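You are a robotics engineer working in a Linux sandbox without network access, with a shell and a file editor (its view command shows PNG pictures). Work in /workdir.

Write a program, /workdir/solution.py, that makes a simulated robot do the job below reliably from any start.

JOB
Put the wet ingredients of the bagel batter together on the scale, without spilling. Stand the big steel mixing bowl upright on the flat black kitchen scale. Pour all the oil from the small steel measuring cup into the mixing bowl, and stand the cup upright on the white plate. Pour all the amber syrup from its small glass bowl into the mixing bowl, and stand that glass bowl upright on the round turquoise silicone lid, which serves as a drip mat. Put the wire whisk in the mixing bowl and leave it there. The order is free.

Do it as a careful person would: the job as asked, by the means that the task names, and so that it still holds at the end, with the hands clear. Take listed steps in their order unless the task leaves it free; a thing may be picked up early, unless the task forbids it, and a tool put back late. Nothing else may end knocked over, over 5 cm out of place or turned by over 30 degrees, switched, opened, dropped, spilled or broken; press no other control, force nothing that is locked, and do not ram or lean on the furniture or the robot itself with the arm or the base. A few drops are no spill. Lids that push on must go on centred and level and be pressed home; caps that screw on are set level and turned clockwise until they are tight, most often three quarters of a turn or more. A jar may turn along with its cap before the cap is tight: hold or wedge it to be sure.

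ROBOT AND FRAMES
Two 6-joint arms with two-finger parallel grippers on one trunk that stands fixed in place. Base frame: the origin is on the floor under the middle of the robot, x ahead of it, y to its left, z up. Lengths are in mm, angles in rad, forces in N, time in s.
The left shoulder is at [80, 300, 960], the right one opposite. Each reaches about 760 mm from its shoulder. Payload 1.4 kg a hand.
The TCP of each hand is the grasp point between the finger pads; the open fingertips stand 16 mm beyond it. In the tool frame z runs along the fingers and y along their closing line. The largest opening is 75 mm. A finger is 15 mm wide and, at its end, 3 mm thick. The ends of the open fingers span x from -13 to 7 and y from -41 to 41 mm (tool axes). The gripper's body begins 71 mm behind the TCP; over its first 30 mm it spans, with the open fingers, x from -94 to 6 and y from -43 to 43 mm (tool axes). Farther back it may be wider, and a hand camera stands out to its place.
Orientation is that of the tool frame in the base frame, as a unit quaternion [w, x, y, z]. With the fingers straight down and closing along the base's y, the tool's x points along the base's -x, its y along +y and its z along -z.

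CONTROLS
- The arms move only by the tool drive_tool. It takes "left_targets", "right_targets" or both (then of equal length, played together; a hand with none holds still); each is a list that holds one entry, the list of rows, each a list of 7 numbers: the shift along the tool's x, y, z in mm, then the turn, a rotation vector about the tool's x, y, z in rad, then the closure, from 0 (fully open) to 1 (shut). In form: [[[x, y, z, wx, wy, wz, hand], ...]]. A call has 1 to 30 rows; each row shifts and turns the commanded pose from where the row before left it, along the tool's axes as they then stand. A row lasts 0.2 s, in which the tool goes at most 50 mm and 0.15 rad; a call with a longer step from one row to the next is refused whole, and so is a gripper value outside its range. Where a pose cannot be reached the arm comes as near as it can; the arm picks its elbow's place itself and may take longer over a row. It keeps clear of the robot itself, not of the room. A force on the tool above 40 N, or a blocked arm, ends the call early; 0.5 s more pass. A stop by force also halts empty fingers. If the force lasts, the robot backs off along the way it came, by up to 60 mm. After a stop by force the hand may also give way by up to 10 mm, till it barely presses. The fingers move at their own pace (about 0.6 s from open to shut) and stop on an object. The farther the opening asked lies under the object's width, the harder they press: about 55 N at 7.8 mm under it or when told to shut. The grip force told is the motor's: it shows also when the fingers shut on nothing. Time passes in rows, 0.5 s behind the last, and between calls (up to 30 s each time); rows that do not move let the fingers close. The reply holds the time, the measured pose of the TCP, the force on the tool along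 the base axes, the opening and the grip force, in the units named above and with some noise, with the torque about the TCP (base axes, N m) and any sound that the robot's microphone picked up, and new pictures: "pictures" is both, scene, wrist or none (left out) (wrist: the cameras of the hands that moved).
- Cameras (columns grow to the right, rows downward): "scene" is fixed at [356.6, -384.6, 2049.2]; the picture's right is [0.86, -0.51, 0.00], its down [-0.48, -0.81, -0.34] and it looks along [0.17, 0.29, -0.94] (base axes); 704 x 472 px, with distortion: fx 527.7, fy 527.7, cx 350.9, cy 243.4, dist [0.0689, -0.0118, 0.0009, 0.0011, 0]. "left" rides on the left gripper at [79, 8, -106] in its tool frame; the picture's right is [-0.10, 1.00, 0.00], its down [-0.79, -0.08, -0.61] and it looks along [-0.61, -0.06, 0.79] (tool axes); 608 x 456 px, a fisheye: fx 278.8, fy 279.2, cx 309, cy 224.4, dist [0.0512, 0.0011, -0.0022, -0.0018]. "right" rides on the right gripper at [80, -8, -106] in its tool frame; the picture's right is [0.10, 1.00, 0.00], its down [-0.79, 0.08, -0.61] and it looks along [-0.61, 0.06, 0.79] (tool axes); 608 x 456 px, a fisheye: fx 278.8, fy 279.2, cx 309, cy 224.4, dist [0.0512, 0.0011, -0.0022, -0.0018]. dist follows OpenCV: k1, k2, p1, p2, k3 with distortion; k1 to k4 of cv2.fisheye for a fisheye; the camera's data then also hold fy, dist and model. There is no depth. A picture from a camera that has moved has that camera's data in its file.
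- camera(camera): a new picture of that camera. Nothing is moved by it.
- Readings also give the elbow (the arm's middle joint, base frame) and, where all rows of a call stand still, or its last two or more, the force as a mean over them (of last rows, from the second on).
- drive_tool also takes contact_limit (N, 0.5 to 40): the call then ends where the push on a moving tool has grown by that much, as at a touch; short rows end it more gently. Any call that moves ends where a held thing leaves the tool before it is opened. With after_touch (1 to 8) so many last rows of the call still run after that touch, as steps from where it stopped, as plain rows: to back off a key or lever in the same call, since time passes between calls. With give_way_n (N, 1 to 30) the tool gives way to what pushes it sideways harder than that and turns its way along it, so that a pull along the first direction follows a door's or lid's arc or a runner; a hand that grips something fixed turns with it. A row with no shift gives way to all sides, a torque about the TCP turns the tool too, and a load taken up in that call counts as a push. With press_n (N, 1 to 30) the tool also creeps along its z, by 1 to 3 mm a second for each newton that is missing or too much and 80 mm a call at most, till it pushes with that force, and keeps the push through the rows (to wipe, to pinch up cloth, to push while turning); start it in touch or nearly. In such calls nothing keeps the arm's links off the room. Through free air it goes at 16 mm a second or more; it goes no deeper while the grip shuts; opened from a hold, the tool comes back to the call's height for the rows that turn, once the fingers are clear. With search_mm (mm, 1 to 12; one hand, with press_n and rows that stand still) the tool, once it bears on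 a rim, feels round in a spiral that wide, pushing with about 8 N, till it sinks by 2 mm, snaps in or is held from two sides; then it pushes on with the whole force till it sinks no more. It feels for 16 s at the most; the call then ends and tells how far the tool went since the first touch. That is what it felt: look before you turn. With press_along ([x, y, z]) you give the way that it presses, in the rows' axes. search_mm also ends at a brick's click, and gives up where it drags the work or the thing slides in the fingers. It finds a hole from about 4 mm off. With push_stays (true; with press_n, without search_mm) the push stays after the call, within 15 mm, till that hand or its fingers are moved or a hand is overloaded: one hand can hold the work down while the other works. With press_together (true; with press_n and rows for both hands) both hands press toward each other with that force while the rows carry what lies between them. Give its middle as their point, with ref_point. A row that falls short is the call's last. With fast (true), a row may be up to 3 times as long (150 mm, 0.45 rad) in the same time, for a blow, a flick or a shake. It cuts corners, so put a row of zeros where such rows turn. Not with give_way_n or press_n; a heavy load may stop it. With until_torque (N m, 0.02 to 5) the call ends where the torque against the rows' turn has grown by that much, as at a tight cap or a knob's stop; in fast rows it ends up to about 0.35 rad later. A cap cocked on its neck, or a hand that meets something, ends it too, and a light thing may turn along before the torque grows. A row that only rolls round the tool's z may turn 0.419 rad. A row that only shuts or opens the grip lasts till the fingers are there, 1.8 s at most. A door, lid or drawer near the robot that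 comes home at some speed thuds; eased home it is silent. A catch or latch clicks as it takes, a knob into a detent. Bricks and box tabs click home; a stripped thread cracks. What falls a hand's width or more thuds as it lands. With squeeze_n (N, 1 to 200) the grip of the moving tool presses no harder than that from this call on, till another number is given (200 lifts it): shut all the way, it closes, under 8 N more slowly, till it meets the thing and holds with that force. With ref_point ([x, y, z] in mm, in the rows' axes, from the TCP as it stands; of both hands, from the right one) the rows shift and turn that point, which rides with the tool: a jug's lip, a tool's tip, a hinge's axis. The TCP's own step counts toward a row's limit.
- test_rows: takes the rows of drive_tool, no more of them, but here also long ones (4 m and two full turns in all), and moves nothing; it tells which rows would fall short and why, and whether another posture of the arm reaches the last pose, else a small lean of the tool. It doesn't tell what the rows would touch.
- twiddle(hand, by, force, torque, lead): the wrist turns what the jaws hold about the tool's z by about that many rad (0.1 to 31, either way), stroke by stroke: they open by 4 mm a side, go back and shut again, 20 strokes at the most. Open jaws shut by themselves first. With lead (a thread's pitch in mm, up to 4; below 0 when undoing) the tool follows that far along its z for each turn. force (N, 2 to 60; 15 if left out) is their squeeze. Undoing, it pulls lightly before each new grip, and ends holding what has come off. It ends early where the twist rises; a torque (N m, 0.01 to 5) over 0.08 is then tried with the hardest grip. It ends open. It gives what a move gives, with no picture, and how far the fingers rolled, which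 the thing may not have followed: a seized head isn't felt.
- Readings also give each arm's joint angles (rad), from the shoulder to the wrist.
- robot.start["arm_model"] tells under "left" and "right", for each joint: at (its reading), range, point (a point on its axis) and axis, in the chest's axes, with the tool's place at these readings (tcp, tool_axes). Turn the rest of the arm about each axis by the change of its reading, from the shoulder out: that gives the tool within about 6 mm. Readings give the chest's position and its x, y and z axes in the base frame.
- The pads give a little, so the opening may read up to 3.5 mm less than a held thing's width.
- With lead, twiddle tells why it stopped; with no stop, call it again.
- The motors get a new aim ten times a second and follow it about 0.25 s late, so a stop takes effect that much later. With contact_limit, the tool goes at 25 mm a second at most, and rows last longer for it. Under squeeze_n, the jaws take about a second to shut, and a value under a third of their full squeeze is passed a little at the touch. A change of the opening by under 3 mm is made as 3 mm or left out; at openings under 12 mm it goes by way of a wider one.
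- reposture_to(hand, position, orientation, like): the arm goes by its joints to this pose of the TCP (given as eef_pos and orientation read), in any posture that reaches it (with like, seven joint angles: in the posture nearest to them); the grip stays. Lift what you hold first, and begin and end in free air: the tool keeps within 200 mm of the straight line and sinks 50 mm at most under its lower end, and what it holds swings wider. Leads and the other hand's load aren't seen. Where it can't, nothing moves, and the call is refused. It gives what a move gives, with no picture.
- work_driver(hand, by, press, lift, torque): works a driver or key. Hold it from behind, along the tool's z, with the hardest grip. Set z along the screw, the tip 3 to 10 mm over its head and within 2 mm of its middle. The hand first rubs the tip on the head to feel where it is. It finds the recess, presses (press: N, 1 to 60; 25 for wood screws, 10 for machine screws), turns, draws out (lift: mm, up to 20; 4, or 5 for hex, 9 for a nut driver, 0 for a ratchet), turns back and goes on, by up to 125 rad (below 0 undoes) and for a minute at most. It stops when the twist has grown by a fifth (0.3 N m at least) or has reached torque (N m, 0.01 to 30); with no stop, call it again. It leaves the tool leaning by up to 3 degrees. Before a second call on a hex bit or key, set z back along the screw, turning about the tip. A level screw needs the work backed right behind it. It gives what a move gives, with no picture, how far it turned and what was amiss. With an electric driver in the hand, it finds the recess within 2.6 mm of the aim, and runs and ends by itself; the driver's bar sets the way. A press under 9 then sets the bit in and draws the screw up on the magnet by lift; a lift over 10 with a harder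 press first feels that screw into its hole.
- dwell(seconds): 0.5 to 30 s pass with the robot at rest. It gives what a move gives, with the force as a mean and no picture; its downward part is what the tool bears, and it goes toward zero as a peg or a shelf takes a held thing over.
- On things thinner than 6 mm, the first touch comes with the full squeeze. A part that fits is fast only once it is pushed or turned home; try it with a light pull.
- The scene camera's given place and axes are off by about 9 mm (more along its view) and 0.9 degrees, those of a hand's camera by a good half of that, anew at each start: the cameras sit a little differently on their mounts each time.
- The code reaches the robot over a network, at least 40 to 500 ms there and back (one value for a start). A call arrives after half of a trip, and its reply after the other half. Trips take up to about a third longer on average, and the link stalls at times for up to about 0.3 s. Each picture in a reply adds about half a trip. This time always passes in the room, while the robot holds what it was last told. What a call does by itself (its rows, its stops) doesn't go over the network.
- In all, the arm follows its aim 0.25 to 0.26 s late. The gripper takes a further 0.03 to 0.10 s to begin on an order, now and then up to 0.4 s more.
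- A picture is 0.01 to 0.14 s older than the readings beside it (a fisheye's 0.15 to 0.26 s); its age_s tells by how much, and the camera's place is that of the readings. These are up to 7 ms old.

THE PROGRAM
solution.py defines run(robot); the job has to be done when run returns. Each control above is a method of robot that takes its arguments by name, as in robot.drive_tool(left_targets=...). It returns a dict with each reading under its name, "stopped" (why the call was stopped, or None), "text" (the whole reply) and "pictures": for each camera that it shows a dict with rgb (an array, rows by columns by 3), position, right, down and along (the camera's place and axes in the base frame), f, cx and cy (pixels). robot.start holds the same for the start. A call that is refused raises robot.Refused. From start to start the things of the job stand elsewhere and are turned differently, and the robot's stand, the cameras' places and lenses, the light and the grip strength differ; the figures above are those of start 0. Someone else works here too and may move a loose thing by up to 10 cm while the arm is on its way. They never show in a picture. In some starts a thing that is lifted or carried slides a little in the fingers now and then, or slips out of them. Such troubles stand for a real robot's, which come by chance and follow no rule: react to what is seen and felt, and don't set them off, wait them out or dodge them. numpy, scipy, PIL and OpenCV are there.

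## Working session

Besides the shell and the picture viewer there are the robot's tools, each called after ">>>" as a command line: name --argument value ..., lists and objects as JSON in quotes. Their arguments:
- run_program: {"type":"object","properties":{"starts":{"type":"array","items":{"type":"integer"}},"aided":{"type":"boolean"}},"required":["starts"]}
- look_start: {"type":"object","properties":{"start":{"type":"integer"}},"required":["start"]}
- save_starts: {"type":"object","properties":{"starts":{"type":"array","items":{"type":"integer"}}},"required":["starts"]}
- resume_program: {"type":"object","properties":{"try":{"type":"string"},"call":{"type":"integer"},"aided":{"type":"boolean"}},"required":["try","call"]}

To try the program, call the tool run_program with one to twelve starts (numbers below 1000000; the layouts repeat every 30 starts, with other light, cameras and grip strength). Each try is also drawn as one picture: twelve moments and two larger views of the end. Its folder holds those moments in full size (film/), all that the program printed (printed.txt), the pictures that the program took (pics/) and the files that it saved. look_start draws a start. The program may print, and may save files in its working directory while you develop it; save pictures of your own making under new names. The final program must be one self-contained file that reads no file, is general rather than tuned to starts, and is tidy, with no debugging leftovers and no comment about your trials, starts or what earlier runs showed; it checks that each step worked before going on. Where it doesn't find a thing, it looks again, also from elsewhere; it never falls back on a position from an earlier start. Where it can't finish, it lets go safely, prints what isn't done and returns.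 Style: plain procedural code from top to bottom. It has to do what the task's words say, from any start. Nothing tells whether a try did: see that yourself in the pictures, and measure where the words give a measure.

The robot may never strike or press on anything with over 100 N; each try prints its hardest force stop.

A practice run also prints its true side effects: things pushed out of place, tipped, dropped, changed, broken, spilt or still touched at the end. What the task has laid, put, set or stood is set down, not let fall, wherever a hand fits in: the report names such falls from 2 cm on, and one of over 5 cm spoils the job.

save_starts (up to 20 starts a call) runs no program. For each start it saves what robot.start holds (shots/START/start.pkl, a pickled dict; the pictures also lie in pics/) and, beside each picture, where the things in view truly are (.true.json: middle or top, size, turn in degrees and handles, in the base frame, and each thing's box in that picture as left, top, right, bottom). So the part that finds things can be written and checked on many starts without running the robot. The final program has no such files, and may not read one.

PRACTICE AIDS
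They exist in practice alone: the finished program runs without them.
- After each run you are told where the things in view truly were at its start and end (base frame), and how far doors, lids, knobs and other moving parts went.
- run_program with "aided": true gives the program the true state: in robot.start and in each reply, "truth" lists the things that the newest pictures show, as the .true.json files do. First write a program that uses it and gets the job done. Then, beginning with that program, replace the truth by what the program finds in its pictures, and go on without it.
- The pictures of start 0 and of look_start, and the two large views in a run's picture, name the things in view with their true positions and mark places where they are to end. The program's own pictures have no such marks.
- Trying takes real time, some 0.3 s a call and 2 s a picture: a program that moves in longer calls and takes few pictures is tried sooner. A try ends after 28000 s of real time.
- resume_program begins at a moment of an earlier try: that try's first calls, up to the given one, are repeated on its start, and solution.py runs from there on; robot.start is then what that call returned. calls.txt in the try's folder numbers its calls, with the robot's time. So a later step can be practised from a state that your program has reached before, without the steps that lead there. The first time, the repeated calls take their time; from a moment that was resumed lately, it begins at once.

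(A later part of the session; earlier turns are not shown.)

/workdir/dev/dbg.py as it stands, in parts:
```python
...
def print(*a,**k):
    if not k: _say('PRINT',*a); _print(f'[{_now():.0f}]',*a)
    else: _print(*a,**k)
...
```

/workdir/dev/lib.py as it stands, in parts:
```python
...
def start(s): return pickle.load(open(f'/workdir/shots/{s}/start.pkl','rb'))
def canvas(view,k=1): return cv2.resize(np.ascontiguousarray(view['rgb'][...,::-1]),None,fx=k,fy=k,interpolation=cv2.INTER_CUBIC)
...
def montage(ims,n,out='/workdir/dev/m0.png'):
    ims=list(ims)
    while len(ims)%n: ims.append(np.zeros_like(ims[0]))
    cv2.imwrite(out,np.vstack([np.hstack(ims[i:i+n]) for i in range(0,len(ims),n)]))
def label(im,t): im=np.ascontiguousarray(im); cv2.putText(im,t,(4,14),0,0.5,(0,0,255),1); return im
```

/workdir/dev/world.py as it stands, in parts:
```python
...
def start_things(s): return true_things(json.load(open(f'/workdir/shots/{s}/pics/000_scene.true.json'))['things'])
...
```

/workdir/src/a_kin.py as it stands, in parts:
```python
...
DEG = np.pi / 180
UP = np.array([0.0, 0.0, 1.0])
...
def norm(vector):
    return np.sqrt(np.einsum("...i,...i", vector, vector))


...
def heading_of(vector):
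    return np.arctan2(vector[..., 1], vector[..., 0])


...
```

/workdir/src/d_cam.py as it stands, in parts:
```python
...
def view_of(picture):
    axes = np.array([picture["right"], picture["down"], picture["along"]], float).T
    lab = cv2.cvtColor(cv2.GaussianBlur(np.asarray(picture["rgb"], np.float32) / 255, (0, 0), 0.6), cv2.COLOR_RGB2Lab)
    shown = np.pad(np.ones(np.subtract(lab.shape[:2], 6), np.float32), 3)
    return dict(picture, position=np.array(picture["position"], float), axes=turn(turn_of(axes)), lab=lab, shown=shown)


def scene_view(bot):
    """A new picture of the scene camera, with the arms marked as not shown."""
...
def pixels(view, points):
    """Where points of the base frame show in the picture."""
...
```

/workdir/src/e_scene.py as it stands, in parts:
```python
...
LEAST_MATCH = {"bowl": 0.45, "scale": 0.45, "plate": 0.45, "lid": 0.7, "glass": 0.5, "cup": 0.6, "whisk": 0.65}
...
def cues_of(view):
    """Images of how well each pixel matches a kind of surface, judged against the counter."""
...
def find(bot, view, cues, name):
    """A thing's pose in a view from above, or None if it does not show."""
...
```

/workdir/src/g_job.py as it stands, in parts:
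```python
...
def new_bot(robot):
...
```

>>> run_program --starts '[46,45,60,62,65,66,67,68]' --aided true

```text
start 46: the program ran to its end; ended at 603 s after 205 calls; force stops 0; side effects: none; picture: runs/039_start46/film.png
truly, at the start (base frame, mm): steel mixing bowl middle [510.0, -170.0, 972.0], turned -90.0 degrees; kitchen scale pan top [628.0, 90.0, 928.0], turned -90.0 degrees; measuring cup middle [732.0, 310.0, 936.0], turned 0.0 degrees; side plate middle [492.0, 416.0, 920.0], turned 59.0 degrees; glass syrup bowl middle [700.0, -90.0, 935.0], turned -90.0 degrees; silicone cup lid middle [725.0, -270.0, 920.0], turned -179.0 degrees; whisk middle [440.0, 100.0, 937.0], turned 90.0 degrees; kitchen scale tare button middle [524.0, 35.0, 929.0], slid to -0.0 (shut 0.0, open 2.0); baking unit top drawer middle [609.0, 400.0, 723.0], slid to 0.0 (shut 0.0, open 380.0); kitchen scale middle [610.0, 90.0, 919.0], turned -90.0 degrees; bowl cupboard drawer middle [609.0, -225.0, 734.0], slid to 0.0 (shut 0.0, open 380.0)
truly, at the end (base frame, mm): steel mixing bowl middle [629.0, 85.0, 990.0], turned 14.0 degrees; kitchen scale pan top [628.0, 90.0, 928.0], turned -90.0 degrees; measuring cup middle [535.0, 411.0, 942.0], turned -4.0 degrees; side plate middle [492.0, 416.0, 920.0], turned 59.0 degrees; glass syrup bowl middle [721.0, -276.0, 955.0], turned -106.0 degrees; silicone cup lid middle [728.0, -270.0, 920.0], turned -179.0 degrees; whisk middle [594.0, 36.0, 1019.0], turned 43.0 degrees
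truly, parts that move: kitchen scale tare button slides from 0 (shut) to 2 (open) mm: -0 at the start, -0 to -0 on the way, -0 at the end; baking unit top drawer slides from 0 (shut) to 380 (open) mm: 0 at the start, 0 to 0 on the way, 0 at the end; bowl cupboard drawer slides from 0 (shut) to 380 (open) mm: 0 at the start, 0 to 0 on the way, 0 at the end
[504] Setback: the left arm: stopped in row 9 (left hand): the held thing left the tool; the commanded pose is now the measured one
[603] All four steps are done.

start 45: the program ran to its end; ended at 541 s after 190 calls; force stops 0; side effects: none; picture: runs/039_start45/film.png
truly, at the start (base frame, mm): steel mixing bowl middle [488.0, -287.0, 972.0], turned -170.0 degrees; kitchen scale pan top [628.0, 40.0, 928.0], turned -90.0 degrees; measuring cup middle [732.0, 260.0, 936.0], turned 0.0 degrees; side plate middle [504.0, 365.0, 920.0], turned 9.0 degrees; glass syrup bowl middle [725.0, -119.0, 935.0], turned -37.0 degrees; silicone cup lid middle [720.0, -250.0, 920.0], turned -90.0 degrees; whisk middle [440.0, 50.0, 937.0], turned 90.0 degrees; kitchen scale tare button middle [524.0, -15.0, 929.0], slid to -0.0 (shut 0.0, open 2.0); kitchen scale middle [610.0, 40.0, 919.0], turned -90.0 degrees; baking unit top drawer middle [609.0, 350.0, 723.0], slid to 0.0 (shut 0.0, open 380.0)
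truly, at the end (base frame, mm): steel mixing bowl middle [632.0, 36.0, 990.0], turned -66.0 degrees; kitchen scale pan top [628.0, 40.0, 928.0], turned -90.0 degrees; measuring cup middle [550.0, 367.0, 942.0], turned -4.0 degrees; side plate middle [504.0, 365.0, 920.0], turned 9.0 degrees; glass syrup bowl middle [719.0, -251.0, 955.0], turned -39.0 degrees; silicone cup lid middle [720.0, -250.0, 920.0], turned -90.0 degrees; whisk middle [607.0, -13.0, 1025.0], turned 52.0 degrees
truly, parts that move: kitchen scale tare button slides from 0 (shut) to 2 (open) mm: -0 at the start, -0 to -0 on the way, -0 at the end; baking unit top drawer slides from 0 (shut) to 380 (open) mm: 0 at the start, 0 to 0 on the way, 0 at the end; bowl cupboard drawer slides from 0 (shut) to 380 (open) mm: 0 at the start, 0 to 0 on the way, 0 at the end
[541] All four steps are done.

start 60: the program ran to its end; ended at 565 s after 188 calls; force stops 0; side effects: none; picture: runs/039_start60/film.png
truly, at the start (base frame, mm): steel mixing bowl middle [493.0, -361.0, 972.0], turned -171.0 degrees; kitchen scale pan top [628.0, -60.0, 928.0], turned -90.0 degrees; measuring cup middle [732.0, 160.0, 936.0], turned 0.0 degrees; side plate middle [476.0, 341.0, 920.0], turned 171.0 degrees; glass syrup bowl middle [777.0, -215.0, 935.0], turned 97.0 degrees; silicone cup lid middle [720.0, -350.0, 920.0], turned -90.0 degrees; whisk middle [420.0, 20.0, 937.0], turned -95.0 degrees; baking unit top drawer middle [609.0, 250.0, 723.0], slid to 0.0 (shut 0.0, open 380.0)
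truly, at the end (base frame, mm): steel mixing bowl middle [630.0, -66.0, 990.0], turned -115.0 degrees; kitchen scale pan top [628.0, -60.0, 928.0], turned -90.0 degrees; measuring cup middle [522.0, 341.0, 942.0], turned -5.0 degrees; side plate middle [476.0, 341.0, 920.0], turned 171.0 degrees; glass syrup bowl middle [715.0, -354.0, 955.0], turned 104.0 degrees; silicone cup lid middle [720.0, -350.0, 920.0], turned -90.0 degrees; whisk middle [632.0, -11.0, 1024.0], turned -91.0 degrees
truly, parts that move: baking unit top drawer slides from 0 (shut) to 380 (open) mm: 0 at the start, 0 to 0 on the way, 0 at the end; kitchen scale tare button slides from 0 (shut) to 2 (open) mm: -0 at the start, -0 to -0 on the way, -0 at the end; bowl cupboard drawer slides from 0 (shut) to 380 (open) mm: 0 at the start, 0 to 0 on the way, 0 at the end
[565] All four steps are done.

start 62: the program ran to its end; ended at 612 s after 217 calls; force stops 0; side effects: none; picture: runs/039_start62/film.png
truly, at the start (base frame, mm): steel mixing bowl middle [510.0, -420.0, 972.0], turned -90.0 degrees; kitchen scale pan top [628.0, -160.0, 928.0], turned -90.0 degrees; measuring cup middle [732.0, 60.0, 936.0], turned 0.0 degrees; side plate middle [485.0, 237.0, 920.0], turned 40.0 degrees; glass syrup bowl middle [775.0, -283.0, 935.0], turned -1.0 degrees; silicone cup lid middle [720.0, -468.0, 920.0], turned -180.0 degrees; whisk middle [440.0, -150.0, 937.0], turned 90.0 degrees; baking unit top drawer middle [609.0, 150.0, 723.0], slid to 0.0 (shut 0.0, open 380.0); bowl cupboard drawer middle [609.0, -475.0, 734.0], slid to 0.0 (shut 0.0, open 380.0)
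truly, at the end (base frame, mm): steel mixing bowl middle [633.0, -168.0, 990.0], turned -85.0 degrees; kitchen scale pan top [628.0, -160.0, 928.0], turned -90.0 degrees; measuring cup middle [732.0, 60.0, 936.0], turned 0.0 degrees; side plate middle [485.0, 237.0, 920.0], turned 40.0 degrees; glass syrup bowl middle [722.0, -471.0, 955.0], turned -52.0 degrees; silicone cup lid middle [722.0, -469.0, 920.0], turned -180.0 degrees; whisk middle [629.0, -223.0, 1024.0], turned 84.0 degrees
truly, parts that move: baking unit top drawer slides from 0 (shut) to 380 (open) mm: 0 at the start, 0 to 0 on the way, 0 at the end; bowl cupboard drawer slides from 0 (shut) to 380 (open) mm: 0 at the start, 0 to 0 on the way, 0 at the end; kitchen scale tare button slides from 0 (shut) to 2 (open) mm: -0 at the start, -0 to -0 on the way, -0 at the end
[612] Not done: pour the oil and stand its cup on the plate

start 65: the program ran to its end; ended at 547 s after 192 calls; force stops 0; side effects: none; picture: runs/039_start65/film.png
truly, at the start (base frame, mm): steel mixing bowl middle [486.0, -289.0, 972.0], turned 10.0 degrees; kitchen scale pan top [628.0, 40.0, 928.0], turned -90.0 degrees; measuring cup middle [732.0, 260.0, 936.0], turned 0.0 degrees; side plate middle [485.0, 362.0, 920.0], turned 150.0 degrees; glass syrup bowl middle [802.0, -104.0, 935.0], turned -173.0 degrees; silicone cup lid middle [722.0, -278.0, 920.0], turned 98.0 degrees; whisk middle [425.0, 27.0, 937.0], turned -79.0 degrees; kitchen scale tare button middle [524.0, -15.0, 929.0], slid to -0.0 (shut 0.0, open 2.0); kitchen scale middle [610.0, 40.0, 919.0], turned -90.0 degrees; baking unit top drawer middle [609.0, 350.0, 723.0], slid to 0.0 (shut 0.0, open 380.0)
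truly, at the end (base frame, mm): steel mixing bowl middle [632.0, 47.0, 990.0], turned 11.0 degrees; kitchen scale pan top [628.0, 40.0, 928.0], turned -90.0 degrees; measuring cup middle [526.0, 342.0, 942.0], turned -11.0 degrees; side plate middle [485.0, 362.0, 920.0], turned 150.0 degrees; glass syrup bowl middle [722.0, -283.0, 955.0], turned -170.0 degrees; silicone cup lid middle [723.0, -278.0, 920.0], turned 98.0 degrees; whisk middle [598.0, 4.0, 1024.0], turned 42.0 degrees
truly, parts that move: kitchen scale tare button slides from 0 (shut) to 2 (open) mm: -0 at the start, -0 to -0 on the way, -0 at the end; baking unit top drawer slides from 0 (shut) to 380 (open) mm: 0 at the start, 0 to 0 on the way, 0 at the end; bowl cupboard drawer slides from 0 (shut) to 380 (open) mm: 0 at the start, 0 to 0 on the way, 0 at the end; blender pulse button slides from 0 (shut) to 3 (open) mm: -0 at the start, -0 to -0 on the way, -0 at the end
[547] All four steps are done.

start 66: the program ran to its end; ended at 541 s after 179 calls; force stops 0; side effects: none; picture: runs/039_start66/film.png
truly, at the start (base frame, mm): steel mixing bowl middle [510.0, -170.0, 972.0], turned -90.0 degrees; kitchen scale pan top [628.0, 90.0, 928.0], turned -90.0 degrees; measuring cup middle [732.0, 310.0, 936.0], turned 0.0 degrees; side plate middle [500.0, 426.0, 920.0], turned -32.0 degrees; glass syrup bowl middle [712.0, -66.0, 935.0], turned 107.0 degrees; silicone cup lid middle [709.0, -277.0, 920.0], turned 90.0 degrees; whisk middle [440.0, 100.0, 937.0], turned 90.0 degrees; kitchen scale tare button middle [524.0, 35.0, 929.0], slid to -0.0 (shut 0.0, open 2.0); baking unit top drawer middle [609.0, 400.0, 723.0], slid to 0.0 (shut 0.0, open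 380.0); kitchen scale middle [610.0, 90.0, 919.0], turned -90.0 degrees; bowl cupboard drawer middle [609.0, -225.0, 734.0], slid to 0.0 (shut 0.0, open 380.0)
truly, at the end (base frame, mm): steel mixing bowl middle [642.0, 106.0, 990.0], turned -31.0 degrees; measuring cup middle [526.0, 404.0, 942.0], turned -44.0 degrees; side plate middle [500.0, 426.0, 920.0], turned -32.0 degrees; glass syrup bowl middle [709.0, -280.0, 955.0], turned 109.0 degrees; silicone cup lid middle [710.0, -277.0, 920.0], turned 90.0 degrees; whisk middle [622.0, 55.0, 1024.0], turned 62.0 degrees
truly, parts that move: kitchen scale tare button slides from 0 (shut) to 2 (open) mm: -0 at the start, -0 to -0 on the way, -0 at the end; baking unit top drawer slides from 0 (shut) to 380 (open) mm: 0 at the start, 0 to 0 on the way, 0 at the end; bowl cupboard drawer slides from 0 (shut) to 380 (open) mm: 0 at the start, 0 to 0 on the way, 0 at the end
[541] All four steps are done.

start 67: the program ran to its end; ended at 551 s after 184 calls; force stops 0; side effects: none; picture: runs/039_start67/film.png
truly, at the start (base frame, mm): steel mixing bowl middle [510.0, -320.0, 972.0], turned -90.0 degrees; kitchen scale pan top [628.0, -60.0, 928.0], turned -90.0 degrees; measuring cup middle [732.0, 160.0, 936.0], turned 0.0 degrees; side plate middle [491.0, 325.0, 920.0], turned -32.0 degrees; glass syrup bowl middle [801.0, -219.0, 935.0], turned -14.0 degrees; silicone cup lid middle [720.0, -350.0, 920.0], turned -90.0 degrees; whisk middle [412.0, -18.0, 937.0], turned 93.0 degrees; baking unit top drawer middle [609.0, 250.0, 723.0], slid to 0.0 (shut 0.0, open 380.0)
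truly, at the end (base frame, mm): steel mixing bowl middle [631.0, -61.0, 990.0], turned -86.0 degrees; kitchen scale pan top [628.0, -60.0, 928.0], turned -90.0 degrees; measuring cup middle [538.0, 327.0, 942.0], turned -2.0 degrees; side plate middle [491.0, 325.0, 920.0], turned -32.0 degrees; glass syrup bowl middle [717.0, -353.0, 955.0], turned -1.0 degrees; silicone cup lid middle [721.0, -350.0, 920.0], turned -90.0 degrees; whisk middle [597.0, -14.0, 1024.0], turned -39.0 degrees
truly, parts that move: baking unit top drawer slides from 0 (shut) to 380 (open) mm: 0 at the start, 0 to 0 on the way, 0 at the end; kitchen scale tare button slides from 0 (shut) to 2 (open) mm: -0 at the start, -0 to -0 on the way, -0 at the end; bowl cupboard drawer slides from 0 (shut) to 380 (open) mm: 0 at the start, 0 to 0 on the way, 0 at the end
[551] All four steps are done.

start 68: the program ran to its end; ended at 577 s after 190 calls; force stops 0; side effects: none; picture: runs/039_start68/film.png
truly, at the start (base frame, mm): steel mixing bowl middle [505.0, -272.0, 972.0], turned -85.0 degrees; kitchen scale pan top [628.0, 40.0, 928.0], turned -90.0 degrees; measuring cup middle [732.0, 260.0, 936.0], turned 0.0 degrees; side plate middle [486.0, 334.0, 920.0], turned 165.0 degrees; glass syrup bowl middle [736.0, -113.0, 935.0], turned 71.0 degrees; silicone cup lid middle [720.0, -250.0, 920.0], turned -90.0 degrees; whisk middle [440.0, 50.0, 937.0], turned 90.0 degrees; kitchen scale tare button middle [524.0, -15.0, 929.0], slid to -0.0 (shut 0.0, open 2.0); kitchen scale middle [610.0, 40.0, 919.0], turned -90.0 degrees; baking unit top drawer middle [609.0, 350.0, 723.0], slid to 0.0 (shut 0.0, open 380.0)
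truly, at the end (base frame, mm): steel mixing bowl middle [636.0, 44.0, 990.0], turned -86.0 degrees; kitchen scale pan top [628.0, 40.0, 928.0], turned -90.0 degrees; measuring cup middle [524.0, 317.0, 942.0], turned -26.0 degrees; side plate middle [486.0, 334.0, 920.0], turned 165.0 degrees; glass syrup bowl middle [709.0, -249.0, 955.0], turned 70.0 degrees; silicone cup lid middle [722.0, -250.0, 920.0], turned -90.0 degrees; whisk middle [609.0, -4.0, 1023.0], turned 55.0 degrees
truly, parts that move: kitchen scale tare button slides from 0 (shut) to 2 (open) mm: -0 at the start, -0 to -0 on the way, -0 at the end; baking unit top drawer slides from 0 (shut) to 380 (open) mm: 0 at the start, 0 to 0 on the way, 0 at the end; bowl cupboard drawer slides from 0 (shut) to 380 (open) mm: 0 at the start, 0 to 0 on the way, 0 at the end
[577] All four steps are done.
```

```bash
cd /workdir; grep -a "cup\|PRINT\|LOOK" runs/039_start62/dbg.txt | cut -c1-170 | head -40
```

```text
[ 17.4]   find radi cup match 0.55 NONE
[ 17.4] LOOK_FROM_HANDS cup call 11
[ 28.6]   find fish cup match 0.52 NONE
[ 39.4]   find fish cup match 0.77 edge 0.51 at [ 758. -279.  910.] err [  69. -339.    0.] moved 
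[153.1]   find radi cup match 0.00 NONE
[153.1] LOOK_FROM_HANDS glass call 57
[263.3] LOOK_FROM_HANDS cup call 93
[270.3]   find fish cup match 0.48 NONE
[281.2]   find fish cup match 0.56 NONE
[289.9]   find fish cup match 0.25 NONE
[299.1]   find fish cup match 0.34 NONE
[307.8]   find fish cup match 0.40 NONE
[319.2]   find fish cup match 0.19 NONE
[334.0]   find fish cup match 0.04 NONE
[347.5]   find fish cup match 0.00 NONE
[360.6]   find fish cup match 0.12 NONE
[439.6]   find radi cup match 0.50 NONE
[611.9]   find radi cup match 0.50 NONE
[611.9] PRINT Not done: pour the oil and stand its cup on the plate
```

View /workdir/runs/039_start62/pics/000_scene.png

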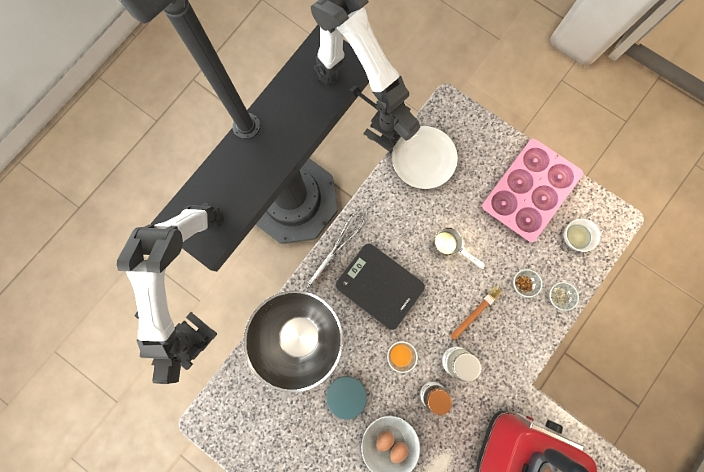

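>>> save_starts --starts '[62,100,101,102,103,104,105,106,107,108,109,110,111,112,113,114,115,116,117,118]'

```text
shots/62: start.pkl, pics/000_scene.true.json, pics/000_right.true.json, pics/000_left.true.json
shots/100: start.pkl, pics/000_scene.true.json, pics/000_right.true.json, pics/000_left.true.json
shots/101: start.pkl, pics/000_scene.true.json, pics/000_right.true.json, pics/000_left.true.json
shots/102: start.pkl, pics/000_scene.true.json, pics/000_right.true.json, pics/000_left.true.json
shots/103: start.pkl, pics/000_scene.true.json, pics/000_right.true.json, pics/000_left.true.json
shots/104: start.pkl, pics/000_scene.true.json, pics/000_right.true.json, pics/000_left.true.json
shots/105: start.pkl, pics/000_scene.true.json, pics/000_right.true.json, pics/000_left.true.json
shots/106: start.pkl, pics/000_scene.true.json, pics/000_right.true.json, pics/000_left.true.json
shots/107: start.pkl, pics/000_scene.true.json, pics/000_right.true.json, pics/000_left.true.json
shots/108: start.pkl, pics/000_scene.true.json, pics/000_right.true.json, pics/000_left.true.json
shots/109: start.pkl, pics/000_scene.true.json, pics/000_right.true.json, pics/000_left.true.json
shots/110: start.pkl, pics/000_scene.true.json, pics/000_right.true.json, pics/000_left.true.json
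shots/111: start.pkl, pics/000_scene.true.json, pics/000_right.true.json, pics/000_left.true.json
shots/112: start.pkl, pics/000_scene.true.json, pics/000_right.true.json, pics/000_left.true.json
shots/113: start.pkl, pics/000_scene.true.json, pics/000_right.true.json, pics/000_left.true.json
shots/114: start.pkl, pics/000_scene.true.json, pics/000_right.true.json, pics/000_left.true.json
shots/115: start.pkl, pics/000_scene.true.json, pics/000_right.true.json, pics/000_left.true.json
shots/116: start.pkl, pics/000_scene.true.json, pics/000_right.true.json, pics/000_left.true.json
shots/117: start.pkl, pics/000_scene.true.json, pics/000_right.true.json, pics/000_left.true.json
shots/118: start.pkl, pics/000_scene.true.json, pics/000_right.true.json, pics/000_left.true.json
```

>>> save_starts --starts '[119,120,121,122,124,125,126,127,128,129,130,131,132,133,134,135,136,137,138,139]'

```text
shots/119: start.pkl, pics/000_scene.true.json, pics/000_right.true.json, pics/000_left.true.json
shots/120: start.pkl, pics/000_scene.true.json, pics/000_right.true.json, pics/000_left.true.json
shots/121: start.pkl, pics/000_scene.true.json, pics/000_right.true.json, pics/000_left.true.json
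shots/122: start.pkl, pics/000_scene.true.json, pics/000_right.true.json, pics/000_left.true.json
shots/124: start.pkl, pics/000_scene.true.json, pics/000_right.true.json, pics/000_left.true.json
shots/125: start.pkl, pics/000_scene.true.json, pics/000_right.true.json, pics/000_left.true.json
shots/126: start.pkl, pics/000_scene.true.json, pics/000_right.true.json, pics/000_left.true.json
shots/127: start.pkl, pics/000_scene.true.json, pics/000_right.true.json, pics/000_left.true.json
shots/128: start.pkl, pics/000_scene.true.json, pics/000_right.true.json, pics/000_left.true.json
shots/129: start.pkl, pics/000_scene.true.json, pics/000_right.true.json, pics/000_left.true.json
shots/130: start.pkl, pics/000_scene.true.json, pics/000_right.true.json, pics/000_left.true.json
shots/131: start.pkl, pics/000_scene.true.json, pics/000_right.true.json, pics/000_left.true.json
shots/132: start.pkl, pics/000_scene.true.json, pics/000_right.true.json, pics/000_left.true.json
shots/133: start.pkl, pics/000_scene.true.json, pics/000_right.true.json, pics/000_left.true.json
shots/134: start.pkl, pics/000_scene.true.json, pics/000_right.true.json, pics/000_left.true.json
shots/135: start.pkl, pics/000_scene.true.json, pics/000_right.true.json, pics/000_left.true.json
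shots/136: start.pkl, pics/000_scene.true.json, pics/000_right.true.json, pics/000_left.true.json
shots/137: start.pkl, pics/000_scene.true.json, pics/000_right.true.json, pics/000_left.true.json
shots/138: start.pkl, pics/000_scene.true.json, pics/000_right.true.json, pics/000_left.true.json
shots/139: start.pkl, pics/000_scene.true.json, pics/000_right.true.json, pics/000_left.true.json
```

```bash
cd /workdir; ls shots | sort -n | tr '\n' ' '; cat dev/world.py
```

```text
0 1 2 4 5 6 7 8 9 10 11 12 13 14 15 16 17 18 19 20 21 22 23 24 25 26 27 28 29 30 31 32 34 35 36 37 38 39 62 100 101 102 103 104 105 106 107 108 109 110 111 112 113 114 115 116 117 118 119 120 121 122 124 125 126 127 128 129 130 131 132 133 134 135 136 137 138 139 import json,pickle
NAMES={'steel mixing bowl':'bowl','measuring cup':'cup','glass syrup bowl':'glass','silicone cup lid':'lid','side plate':'plate','kitchen scale pan':'scale','whisk':'whisk'}
def true_things(T):
    out={}
    for t in T:
        n=NAMES.get(t['name'])
        if not n: continue
        if n=='scale': out[n]=(np.array([t['top'][0]-18,t['top'][1],910.]),np.eye(3)); continue
        c=np.array(t['centre'],float); yaw=t['yaw']*DEG; A=about(2,yaw if n in('cup','whisk') else 0.)
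        if n=='whisk': c[2]=929.3; A=A@about(1,-WHISK_SLOPE)
        else: c[2]-=HEIGHT[n]/2
        if n=='cup': c-=43.5*level(yaw)
        out[n]=(c,A)
    return out
def start_things(s): return true_things(json.load(open(f'/workdir/shots/{s}/pics/000_scene.true.json'))['things'])
def mk_arm(name): 
    s=1 if name=='right' else -1
    return {'name':name,'side':s,'base':np.array([60,-300.*s,960]),'skew':np.eye(3),'sag':0.,'mount':np.zeros(3),'berth':0,'opening':75.,'holds':None}
```

```bash
cd /workdir; sed -i "s/'holds':None}/'holds':None,'tried':[]}/" dev/world.py; cat > dev/t66.py <<'E'
exec(open('/workdir/dev/lib.py').read())
class R:
    def __init__(s,st): s.start=st
    def camera(s,camera): return s.start
LASTM={}
_fs,_fw,_fp=find_by_surface,find_whisk,fit_pose
def find_by_surface(*a):
    o=_fs(*a); LASTM['m']=o[1]; return o
def find_whisk(*a):
    o=_fw(*a); LASTM['m']=o[1]; LASTM['e']=0; return o
def fit_pose(*a):
    o=_fp(*a); LASTM['e']=o[1]; return o
def survey0(s):
    bot=new_bot(R(start(s))); v=scene_view(bot); cues=cues_of(v); T=start_things(s); out={}
    for n in LEAST_MATCH:
        LASTM['e']=0
        p=find(bot,v,cues,n)
        if p is not None: bot['things'][n]=p
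        out[n]=(LASTM['m'],LASTM['e'],None if p is None or n not in T else p[0]-T[n][0], None if p is None else heading_of(p[1][:,0])/DEG)
    return bot,v,cues,out
if __name__=='__main__':
  S=[int(a) for a in sys.argv[1:]] or sorted(int(d) for d in os.listdir('/workdir/shots'))
  for s in S:
    bot,v,cues,out=survey0(s)
    errs=np.array([o[2] for o in out.values() if o[2] is not None]); mid=np.median(errs,0)
    print(s,' '.join(f"{n[:2]} {o[0]:.2f}/{o[1]:.2f}/{'---' if o[2] is None else round(norm(o[2]-mid))}" for n,o in out.items()),f"h {out['cup'][3] or 0:.0f}",flush=True)
E
time python3 dev/t66.py > dev/o1.txt; cat dev/o1.txt
```

```text
0 bo 0.91/0.66/1 sc 0.75/0.53/1 pl 0.87/0.79/5 li 1.00/0.57/5 gl 0.97/0.72/4 cu 1.00/0.42/5 wh 0.64/0.00/--- h -2
1 bo 0.74/0.69/1 sc 0.76/0.65/1 pl 0.94/0.77/1 li 1.00/0.59/2 gl 0.91/0.69/1 cu 1.00/0.49/4 wh 0.83/0.00/5 h 0
2 bo 0.88/0.69/2 sc 0.76/0.63/1 pl 0.94/0.75/2 li 1.00/0.59/2 gl 1.00/0.74/1 cu 1.00/0.48/2 wh 0.95/0.00/4 h 0
4 bo 0.73/0.62/3 sc 0.80/0.57/3 pl 0.85/0.72/9 li 0.99/0.59/4 gl 1.00/0.72/2 cu 1.00/0.48/7 wh 0.90/0.00/6 h 0
5 bo 0.76/0.70/2 sc 0.87/0.65/1 pl 0.80/0.72/2 li 1.00/0.60/2 gl 1.00/0.72/0 cu 1.00/0.48/1 wh 0.80/0.00/7 h 0
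6 bo 0.79/0.64/3 sc 0.85/0.64/1 pl 0.98/0.75/6 li 1.00/0.61/4 gl 1.00/0.73/2 cu 1.00/0.51/2 wh 0.92/0.00/11 h 2
7 bo 0.85/0.67/2 sc 0.81/0.65/1 pl 0.95/0.74/5 li 1.00/0.59/3 gl 0.99/0.74/3 cu 1.00/0.48/4 wh 0.82/0.00/5 h 0
8 bo 0.70/0.65/10 sc 0.76/0.53/1 pl 0.88/0.71/6 li 1.00/0.64/10 gl 0.99/0.71/7 cu 1.00/0.52/7 wh 0.97/0.00/5 h -2
9 bo 0.77/0.66/1 sc 0.76/0.52/1 pl 0.96/0.75/2 li 0.99/0.58/1 gl 0.96/0.70/2 cu 1.00/0.50/5 wh 0.72/0.00/9 h -2
10 bo 0.85/0.68/2 sc 0.76/0.62/2 pl 0.91/0.76/3 li 0.99/0.57/0 gl 1.00/0.73/1 cu 1.00/0.49/4 wh 0.88/0.00/2 h 2
11 bo 0.77/0.66/5 sc 0.80/0.62/1 pl 0.96/0.77/9 li 1.00/0.59/4 gl 0.99/0.73/2 cu 1.00/0.49/0 wh 0.86/0.00/5 h 2
12 bo 0.75/0.66/1 sc 0.72/0.58/1 pl 0.97/0.73/3 li 1.00/0.58/1 gl 0.91/0.74/2 cu 1.00/0.48/7 wh 0.80/0.00/5 h 0
13 bo 0.69/0.62/3 sc 0.82/0.58/5 pl 0.86/0.55/13 li 1.00/0.56/0 gl 0.93/0.67/3 cu 1.00/0.43/11 wh 0.86/0.00/9 h 0
14 bo 0.77/0.65/1 sc 0.70/0.62/2 pl 0.94/0.75/9 li 1.00/0.59/8 gl 0.98/0.74/6 cu 1.00/0.52/6 wh 0.84/0.00/21 h 0
15 bo 0.74/0.66/3 sc 0.81/0.61/2 pl 0.92/0.73/3 li 1.00/0.59/3 gl 0.96/0.71/2 cu 1.00/0.49/8 wh 0.89/0.00/3 h 0
16 bo 0.91/0.69/4 sc 0.86/0.59/0 pl 0.90/0.78/3 li 1.00/0.58/7 gl 0.97/0.72/3 cu 1.00/0.49/6 wh 0.88/0.00/2 h 2
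17 bo 0.79/0.68/7 sc 0.84/0.67/2 pl 0.81/0.74/6 li 1.00/0.61/4 gl 0.88/0.67/4 cu 1.00/0.46/3 wh 0.93/0.00/5 h -2
18 bo 0.88/0.66/1 sc 0.84/0.63/2 pl 0.84/0.73/4 li 1.00/0.57/1 gl 0.99/0.71/1 cu 1.00/0.45/5 wh 0.85/0.00/1 h 0
19 bo 0.96/0.65/4 sc 0.79/0.56/1 pl 0.83/0.70/6 li 1.00/0.56/3 gl 0.99/0.74/1 cu 1.00/0.45/4 wh 0.97/0.00/6 h 0
20 bo 0.78/0.68/4 sc 0.81/0.63/1 pl 0.94/0.75/3 li 1.00/0.61/3 gl 0.84/0.66/5 cu 1.00/0.45/3 wh 0.73/0.00/30 h -2
21 bo 0.67/0.61/1 sc 0.79/0.49/2 pl 0.96/0.73/9 li 1.00/0.60/7 gl 0.98/0.68/3 cu 1.00/0.47/6 wh 1.00/0.00/6 h 2
22 bo 0.75/0.70/2 sc 0.83/0.64/0 pl 0.95/0.77/5 li 1.00/0.62/5 gl 0.93/0.70/4 cu 1.00/0.51/3 wh 0.68/0.00/20 h 0
23 bo 0.78/0.70/4 sc 0.87/0.64/0 pl 0.92/0.78/6 li 1.00/0.57/8 gl 0.94/0.73/2 cu 1.00/0.49/6 wh 0.77/0.00/6 h 0
24 bo 0.87/0.65/1 sc 0.79/0.60/1 pl 0.87/0.76/7 li 1.00/0.55/4 gl 0.98/0.72/4 cu 1.00/0.45/8 wh 0.87/0.00/12 h 0
25 bo 0.84/0.67/4 sc 0.79/0.64/0 pl 0.94/0.75/5 li 1.00/0.58/7 gl 0.97/0.72/4 cu 1.00/0.50/6 wh 0.80/0.00/3 h 0
26 bo 0.89/0.70/3 sc 0.80/0.63/1 pl 0.86/0.77/4 li 1.00/0.59/3 gl 0.99/0.70/1 cu 0.99/0.49/5 wh 0.93/0.00/4 h 0
27 bo 0.76/0.69/2 sc 0.83/0.62/0 pl 0.83/0.71/4 li 1.00/0.57/2 gl 0.90/0.72/0 cu 1.00/0.46/1 wh 0.90/0.00/3 h 0
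28 bo 0.79/0.69/1 sc 0.83/0.62/3 pl 0.95/0.71/5 li 1.00/0.58/3 gl 0.92/0.69/6 cu 1.00/0.50/7 wh 0.66/0.00/18 h 0
29 bo 0.77/0.67/5 sc 0.80/0.58/2 pl 0.89/0.71/4 li 1.00/0.60/1 gl 0.97/0.70/1 cu 1.00/0.50/4 wh 0.83/0.00/8 h 0
30 bo 0.76/0.69/2 sc 0.79/0.66/0 pl 0.86/0.72/2 li 1.00/0.59/3 gl 0.86/0.65/4 cu 1.00/0.46/1 wh 0.95/0.00/7 h 0
31 bo 0.83/0.62/2 sc 0.74/0.59/0 pl 0.91/0.75/7 li 1.00/0.57/5 gl 0.99/0.70/4 cu 1.00/0.43/6 wh 0.97/0.00/9 h 0
32 bo 0.85/0.67/4 sc 0.74/0.65/2 pl 0.87/0.80/11 li 1.00/0.58/2 gl 0.99/0.72/1 cu 1.00/0.46/3 wh 0.84/0.00/12 h 0
34 bo 0.83/0.73/7 sc 0.87/0.63/0 pl 0.80/0.75/10 li 1.00/0.57/8 gl 0.98/0.71/4 cu 1.00/0.47/5 wh 0.84/0.00/7 h 2
35 bo 0.87/0.71/6 sc 0.84/0.64/2 pl 0.91/0.77/11 li 1.00/0.58/7 gl 0.99/0.72/5 cu 1.00/0.50/8 wh 0.79/0.00/19 h 4
36 bo 0.79/0.72/3 sc 0.74/0.53/1 pl 0.95/0.78/3 li 1.00/0.61/4 gl 0.94/0.72/1 cu 1.00/0.48/2 wh 0.77/0.00/10 h -2
37 bo 0.79/0.65/5 sc 0.87/0.63/2 pl 0.77/0.73/11 li 0.99/0.53/11 gl 0.82/0.66/6 cu 1.00/0.46/8 wh 0.86/0.00/2 h 0
38 bo 0.94/0.65/2 sc 0.59/0.52/1 pl 0.85/0.71/2 li 1.00/0.57/2 gl 0.96/0.72/2 cu 1.00/0.45/2 wh 0.95/0.00/8 h 0
39 bo 0.88/0.72/3 sc 0.86/0.65/3 pl 0.92/0.78/8 li 1.00/0.59/5 gl 0.99/0.72/3 cu 1.00/0.51/7 wh 0.84/0.00/1 h 0
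62 bo 0.82/0.65/1 sc 0.71/0.66/3 pl 0.86/0.79/9 li 1.00/0.61/1 gl 0.99/0.70/1 cu 0.55/0.00/--- wh 0.87/0.00/3 h 0
100 bo 0.81/0.71/3 sc 0.80/0.61/0 pl 0.88/0.73/3 li 1.00/0.57/2 gl 0.99/0.73/2 cu 1.00/0.52/3 wh 0.64/0.00/--- h 0
101 bo 0.91/0.67/3 sc 0.83/0.62/2 pl 0.87/0.76/4 li 1.00/0.55/2 gl 0.99/0.73/1 cu 1.00/0.47/3 wh 0.85/0.00/3 h 0
102 bo 0.79/0.64/6 sc 0.74/0.63/0 pl 0.95/0.74/5 li 1.00/0.60/5 gl 0.96/0.73/3 cu 1.00/0.52/4 wh 0.69/0.00/3 h 0
103 bo 0.86/0.67/6 sc 0.82/0.63/1 pl 0.92/0.73/6 li 1.00/0.61/4 gl 0.98/0.70/3 cu 1.00/0.52/2 wh 0.88/0.00/3 h 2
104 bo 0.79/0.71/3 sc 0.81/0.55/0 pl 0.91/0.76/3 li 1.00/0.58/3 gl 0.90/0.77/1 cu 1.00/0.49/1 wh 0.78/0.00/10 h 0
105 bo 0.81/0.67/9 sc 0.87/0.62/4 pl 0.92/0.76/10 li 1.00/0.55/6 gl 0.97/0.71/1 cu 1.00/0.53/7 wh 0.82/0.00/9 h 2
106 bo 0.79/0.70/5 sc 0.85/0.65/1 pl 0.88/0.78/3 li 1.00/0.60/1 gl 0.83/0.68/1 cu 1.00/0.47/2 wh 0.85/0.00/10 h 0
107 bo 0.88/0.67/6 sc 0.87/0.63/1 pl 0.88/0.73/4 li 1.00/0.57/4 gl 0.99/0.60/2 cu 0.54/0.00/--- wh 0.85/0.00/12 h 0
108 bo 0.75/0.64/1 sc 0.80/0.62/1 pl 0.90/0.75/5 li 1.00/0.59/4 gl 1.00/0.73/3 cu 1.00/0.48/5 wh 0.98/0.00/5 h 2
109 bo 0.80/0.65/5 sc 0.77/0.60/2 pl 0.87/0.71/8 li 1.00/0.57/4 gl 1.00/0.74/1 cu 1.00/0.46/1 wh 0.91/0.00/8 h 2
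110 bo 0.86/0.72/4 sc 0.88/0.62/2 pl 0.88/0.74/9 li 1.00/0.57/4 gl 0.99/0.73/2 cu 0.89/0.45/8 wh 0.86/0.00/10 h 0
111 bo 0.77/0.67/4 sc 0.85/0.66/1 pl 0.88/0.75/2 li 1.00/0.60/1 gl 0.91/0.67/0 cu 1.00/0.48/1 wh 0.82/0.00/3 h 0
112 bo 0.82/0.73/3 sc 0.85/0.65/0 pl 0.90/0.78/1 li 1.00/0.61/0 gl 0.98/0.70/1 cu 1.00/0.48/2 wh 0.93/0.00/7 h 2
113 bo 0.89/0.66/1 sc 0.86/0.63/1 pl 0.87/0.79/2 li 1.00/0.58/4 gl 0.99/0.74/3 cu 0.90/0.47/3 wh 0.94/0.00/9 h 0
114 bo 0.67/0.63/3 sc 0.73/0.46/2 pl 0.98/0.73/8 li 1.00/0.59/6 gl 0.99/0.70/3 cu 1.00/0.49/7 wh 0.82/0.00/7 h 0
115 bo 0.93/0.66/1 sc 0.81/0.60/0 pl 0.83/0.74/2 li 1.00/0.53/4 gl 0.97/0.70/1 cu 1.00/0.48/6 wh 0.91/0.00/5 h 2
116 bo 0.90/0.66/2 sc 0.73/0.54/1 pl 0.91/0.78/2 li 1.00/0.59/2 gl 0.98/0.72/1 cu 1.00/0.45/1 wh 0.97/0.00/7 h 0
117 bo 0.84/0.64/5 sc 0.77/0.64/1 pl 0.96/0.75/7 li 1.00/0.62/7 gl 0.99/0.71/3 cu 1.00/0.48/7 wh 0.86/0.00/6 h 0
118 bo 0.79/0.70/1 sc 0.80/0.67/1 pl 0.92/0.76/5 li 1.00/0.62/4 gl 0.91/0.63/2 cu 1.00/0.47/6 wh 0.81/0.00/3 h 0
119 bo 0.79/0.70/5 sc 0.83/0.60/1 pl 0.87/0.75/2 li 1.00/0.54/5 gl 0.99/0.71/2 cu 1.00/0.44/4 wh 0.97/0.00/5 h 0
120 bo 0.76/0.67/2 sc 0.71/0.52/1 pl 0.91/0.75/0 li 1.00/0.58/1 gl 0.93/0.71/1 cu 1.00/0.45/2 wh 0.84/0.00/11 h 0
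121 bo 0.80/0.69/2 sc 0.80/0.63/2 pl 0.94/0.76/3 li 1.00/0.57/5 gl 0.85/0.66/0 cu 1.00/0.43/3 wh 0.85/0.00/7 h 2
122 bo 0.87/0.67/3 sc 0.78/0.61/0 pl 0.84/0.75/4 li 1.00/0.58/2 gl 0.97/0.71/2 cu 1.00/0.46/5 wh 0.97/0.00/3 h 2
124 bo 0.77/0.71/1 sc 0.84/0.58/1 pl 0.80/0.73/2 li 1.00/0.61/2 gl 0.99/0.73/3 cu 1.00/0.48/5 wh 0.92/0.00/3 h 0
125 bo 0.80/0.67/5 sc 0.86/0.62/1 pl 0.87/0.74/4 li 1.00/0.61/5 gl 0.91/0.70/3 cu 1.00/0.49/2 wh 0.82/0.00/6 h -2
126 bo 0.81/0.71/1 sc 0.84/0.63/1 pl 0.94/0.76/3 li 1.00/0.58/1 gl 0.90/0.67/3 cu 1.00/0.48/3 wh 0.81/0.00/0 h 0
127 bo 0.74/0.70/2 sc 0.76/0.54/2 pl 0.87/0.74/4 li 1.00/0.58/3 gl 0.99/0.72/4 cu 1.00/0.50/3 wh 0.93/0.00/2 h 0
128 bo 0.89/0.70/2 sc 0.84/0.65/0 pl 0.91/0.81/3 li 1.00/0.57/1 gl 1.00/0.75/0 cu 0.83/0.50/4 wh 0.97/0.00/7 h 2
129 bo 0.77/0.72/7 sc 0.84/0.65/4 pl 0.91/0.78/9 li 1.00/0.62/7 gl 0.95/0.69/3 cu 1.00/0.46/5 wh 0.78/0.00/6 h 2
130 bo 0.88/0.70/4 sc 0.81/0.61/1 pl 0.88/0.76/2 li 1.00/0.58/3 gl 0.99/0.71/3 cu 1.00/0.48/2 wh 0.91/0.00/1 h 0
131 bo 0.80/0.64/0 sc 0.79/0.62/1 pl 0.97/0.75/3 li 1.00/0.60/6 gl 0.99/0.69/4 cu 1.00/0.51/3 wh 0.86/0.00/19 h 0
132 bo 0.89/0.66/3 sc 0.71/0.55/0 pl 0.88/0.76/4 li 0.99/0.56/2 gl 0.96/0.73/1 cu 1.00/0.40/1 wh 0.88/0.00/6 h 2
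133 bo 0.87/0.68/2 sc 0.84/0.58/0 pl 0.88/0.75/1 li 0.99/0.56/2 gl 0.97/0.73/1 cu 1.00/0.42/5 wh 0.88/0.00/3 h 0
134 bo 0.83/0.69/5 sc 0.81/0.68/0 pl 0.71/0.65/4 li 0.99/0.54/4 gl 0.89/0.72/3 cu 1.00/0.47/4 wh 0.72/0.00/14 h -2
135 bo 0.86/0.70/3 sc 0.82/0.66/3 pl 0.81/0.74/6 li 1.00/0.59/2 gl 0.98/0.71/1 cu 0.97/0.51/4 wh 0.85/0.00/4 h 0
136 bo 0.85/0.65/2 sc 0.79/0.61/1 pl 0.94/0.74/6 li 0.93/0.53/1 gl 0.60/0.71/0 cu 1.00/0.49/2 wh 0.87/0.00/3 h 2
137 bo 0.82/0.63/3 sc 0.71/0.56/0 pl 0.89/0.71/7 li 1.00/0.56/7 gl 0.98/0.72/3 cu 1.00/0.43/7 wh 0.72/0.00/11 h 0
138 bo 0.87/0.67/5 sc 0.83/0.64/1 pl 0.83/0.70/8 li 0.99/0.57/6 gl 0.94/0.69/3 cu 1.00/0.45/5 wh 0.83/0.00/17 h 2
139 bo 0.94/0.64/6 sc 0.84/0.61/0 pl 0.81/0.75/6 li 1.00/0.54/6 gl 0.96/0.71/2 cu 1.00/0.48/4 wh 0.89/0.00/9 h 2
real	6m39.120s
user	6m29.639s
sys	0m10.451s
```

```bash
cd /workdir; cat > dev/t67.py <<'E'
exec(open('/workdir/dev/lib.py').read())
ims=[]
for s,n in ((62,'cup'),(107,'cup'),(110,'cup'),(128,'cup'),(113,'cup'),(136,'glass'),(107,'glass'),(134,'plate'),(38,'scale')):
    v=view_of(start(s)['pictures']['scene']); T=start_things(s); k=5
    c=(pixels(v,T[n][0]+UP*20)*k).astype(int); im=canvas(v,k); x=int(np.clip(c[0]-250,0,im.shape[1]-500)); y=int(np.clip(c[1]-200,0,im.shape[0]-400))
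    ims.append(label(im[y:y+400,x:x+500],f"{s} {n}"))
montage(ims,3)
E
python3 dev/t67.py
```

```text
(no output)
```

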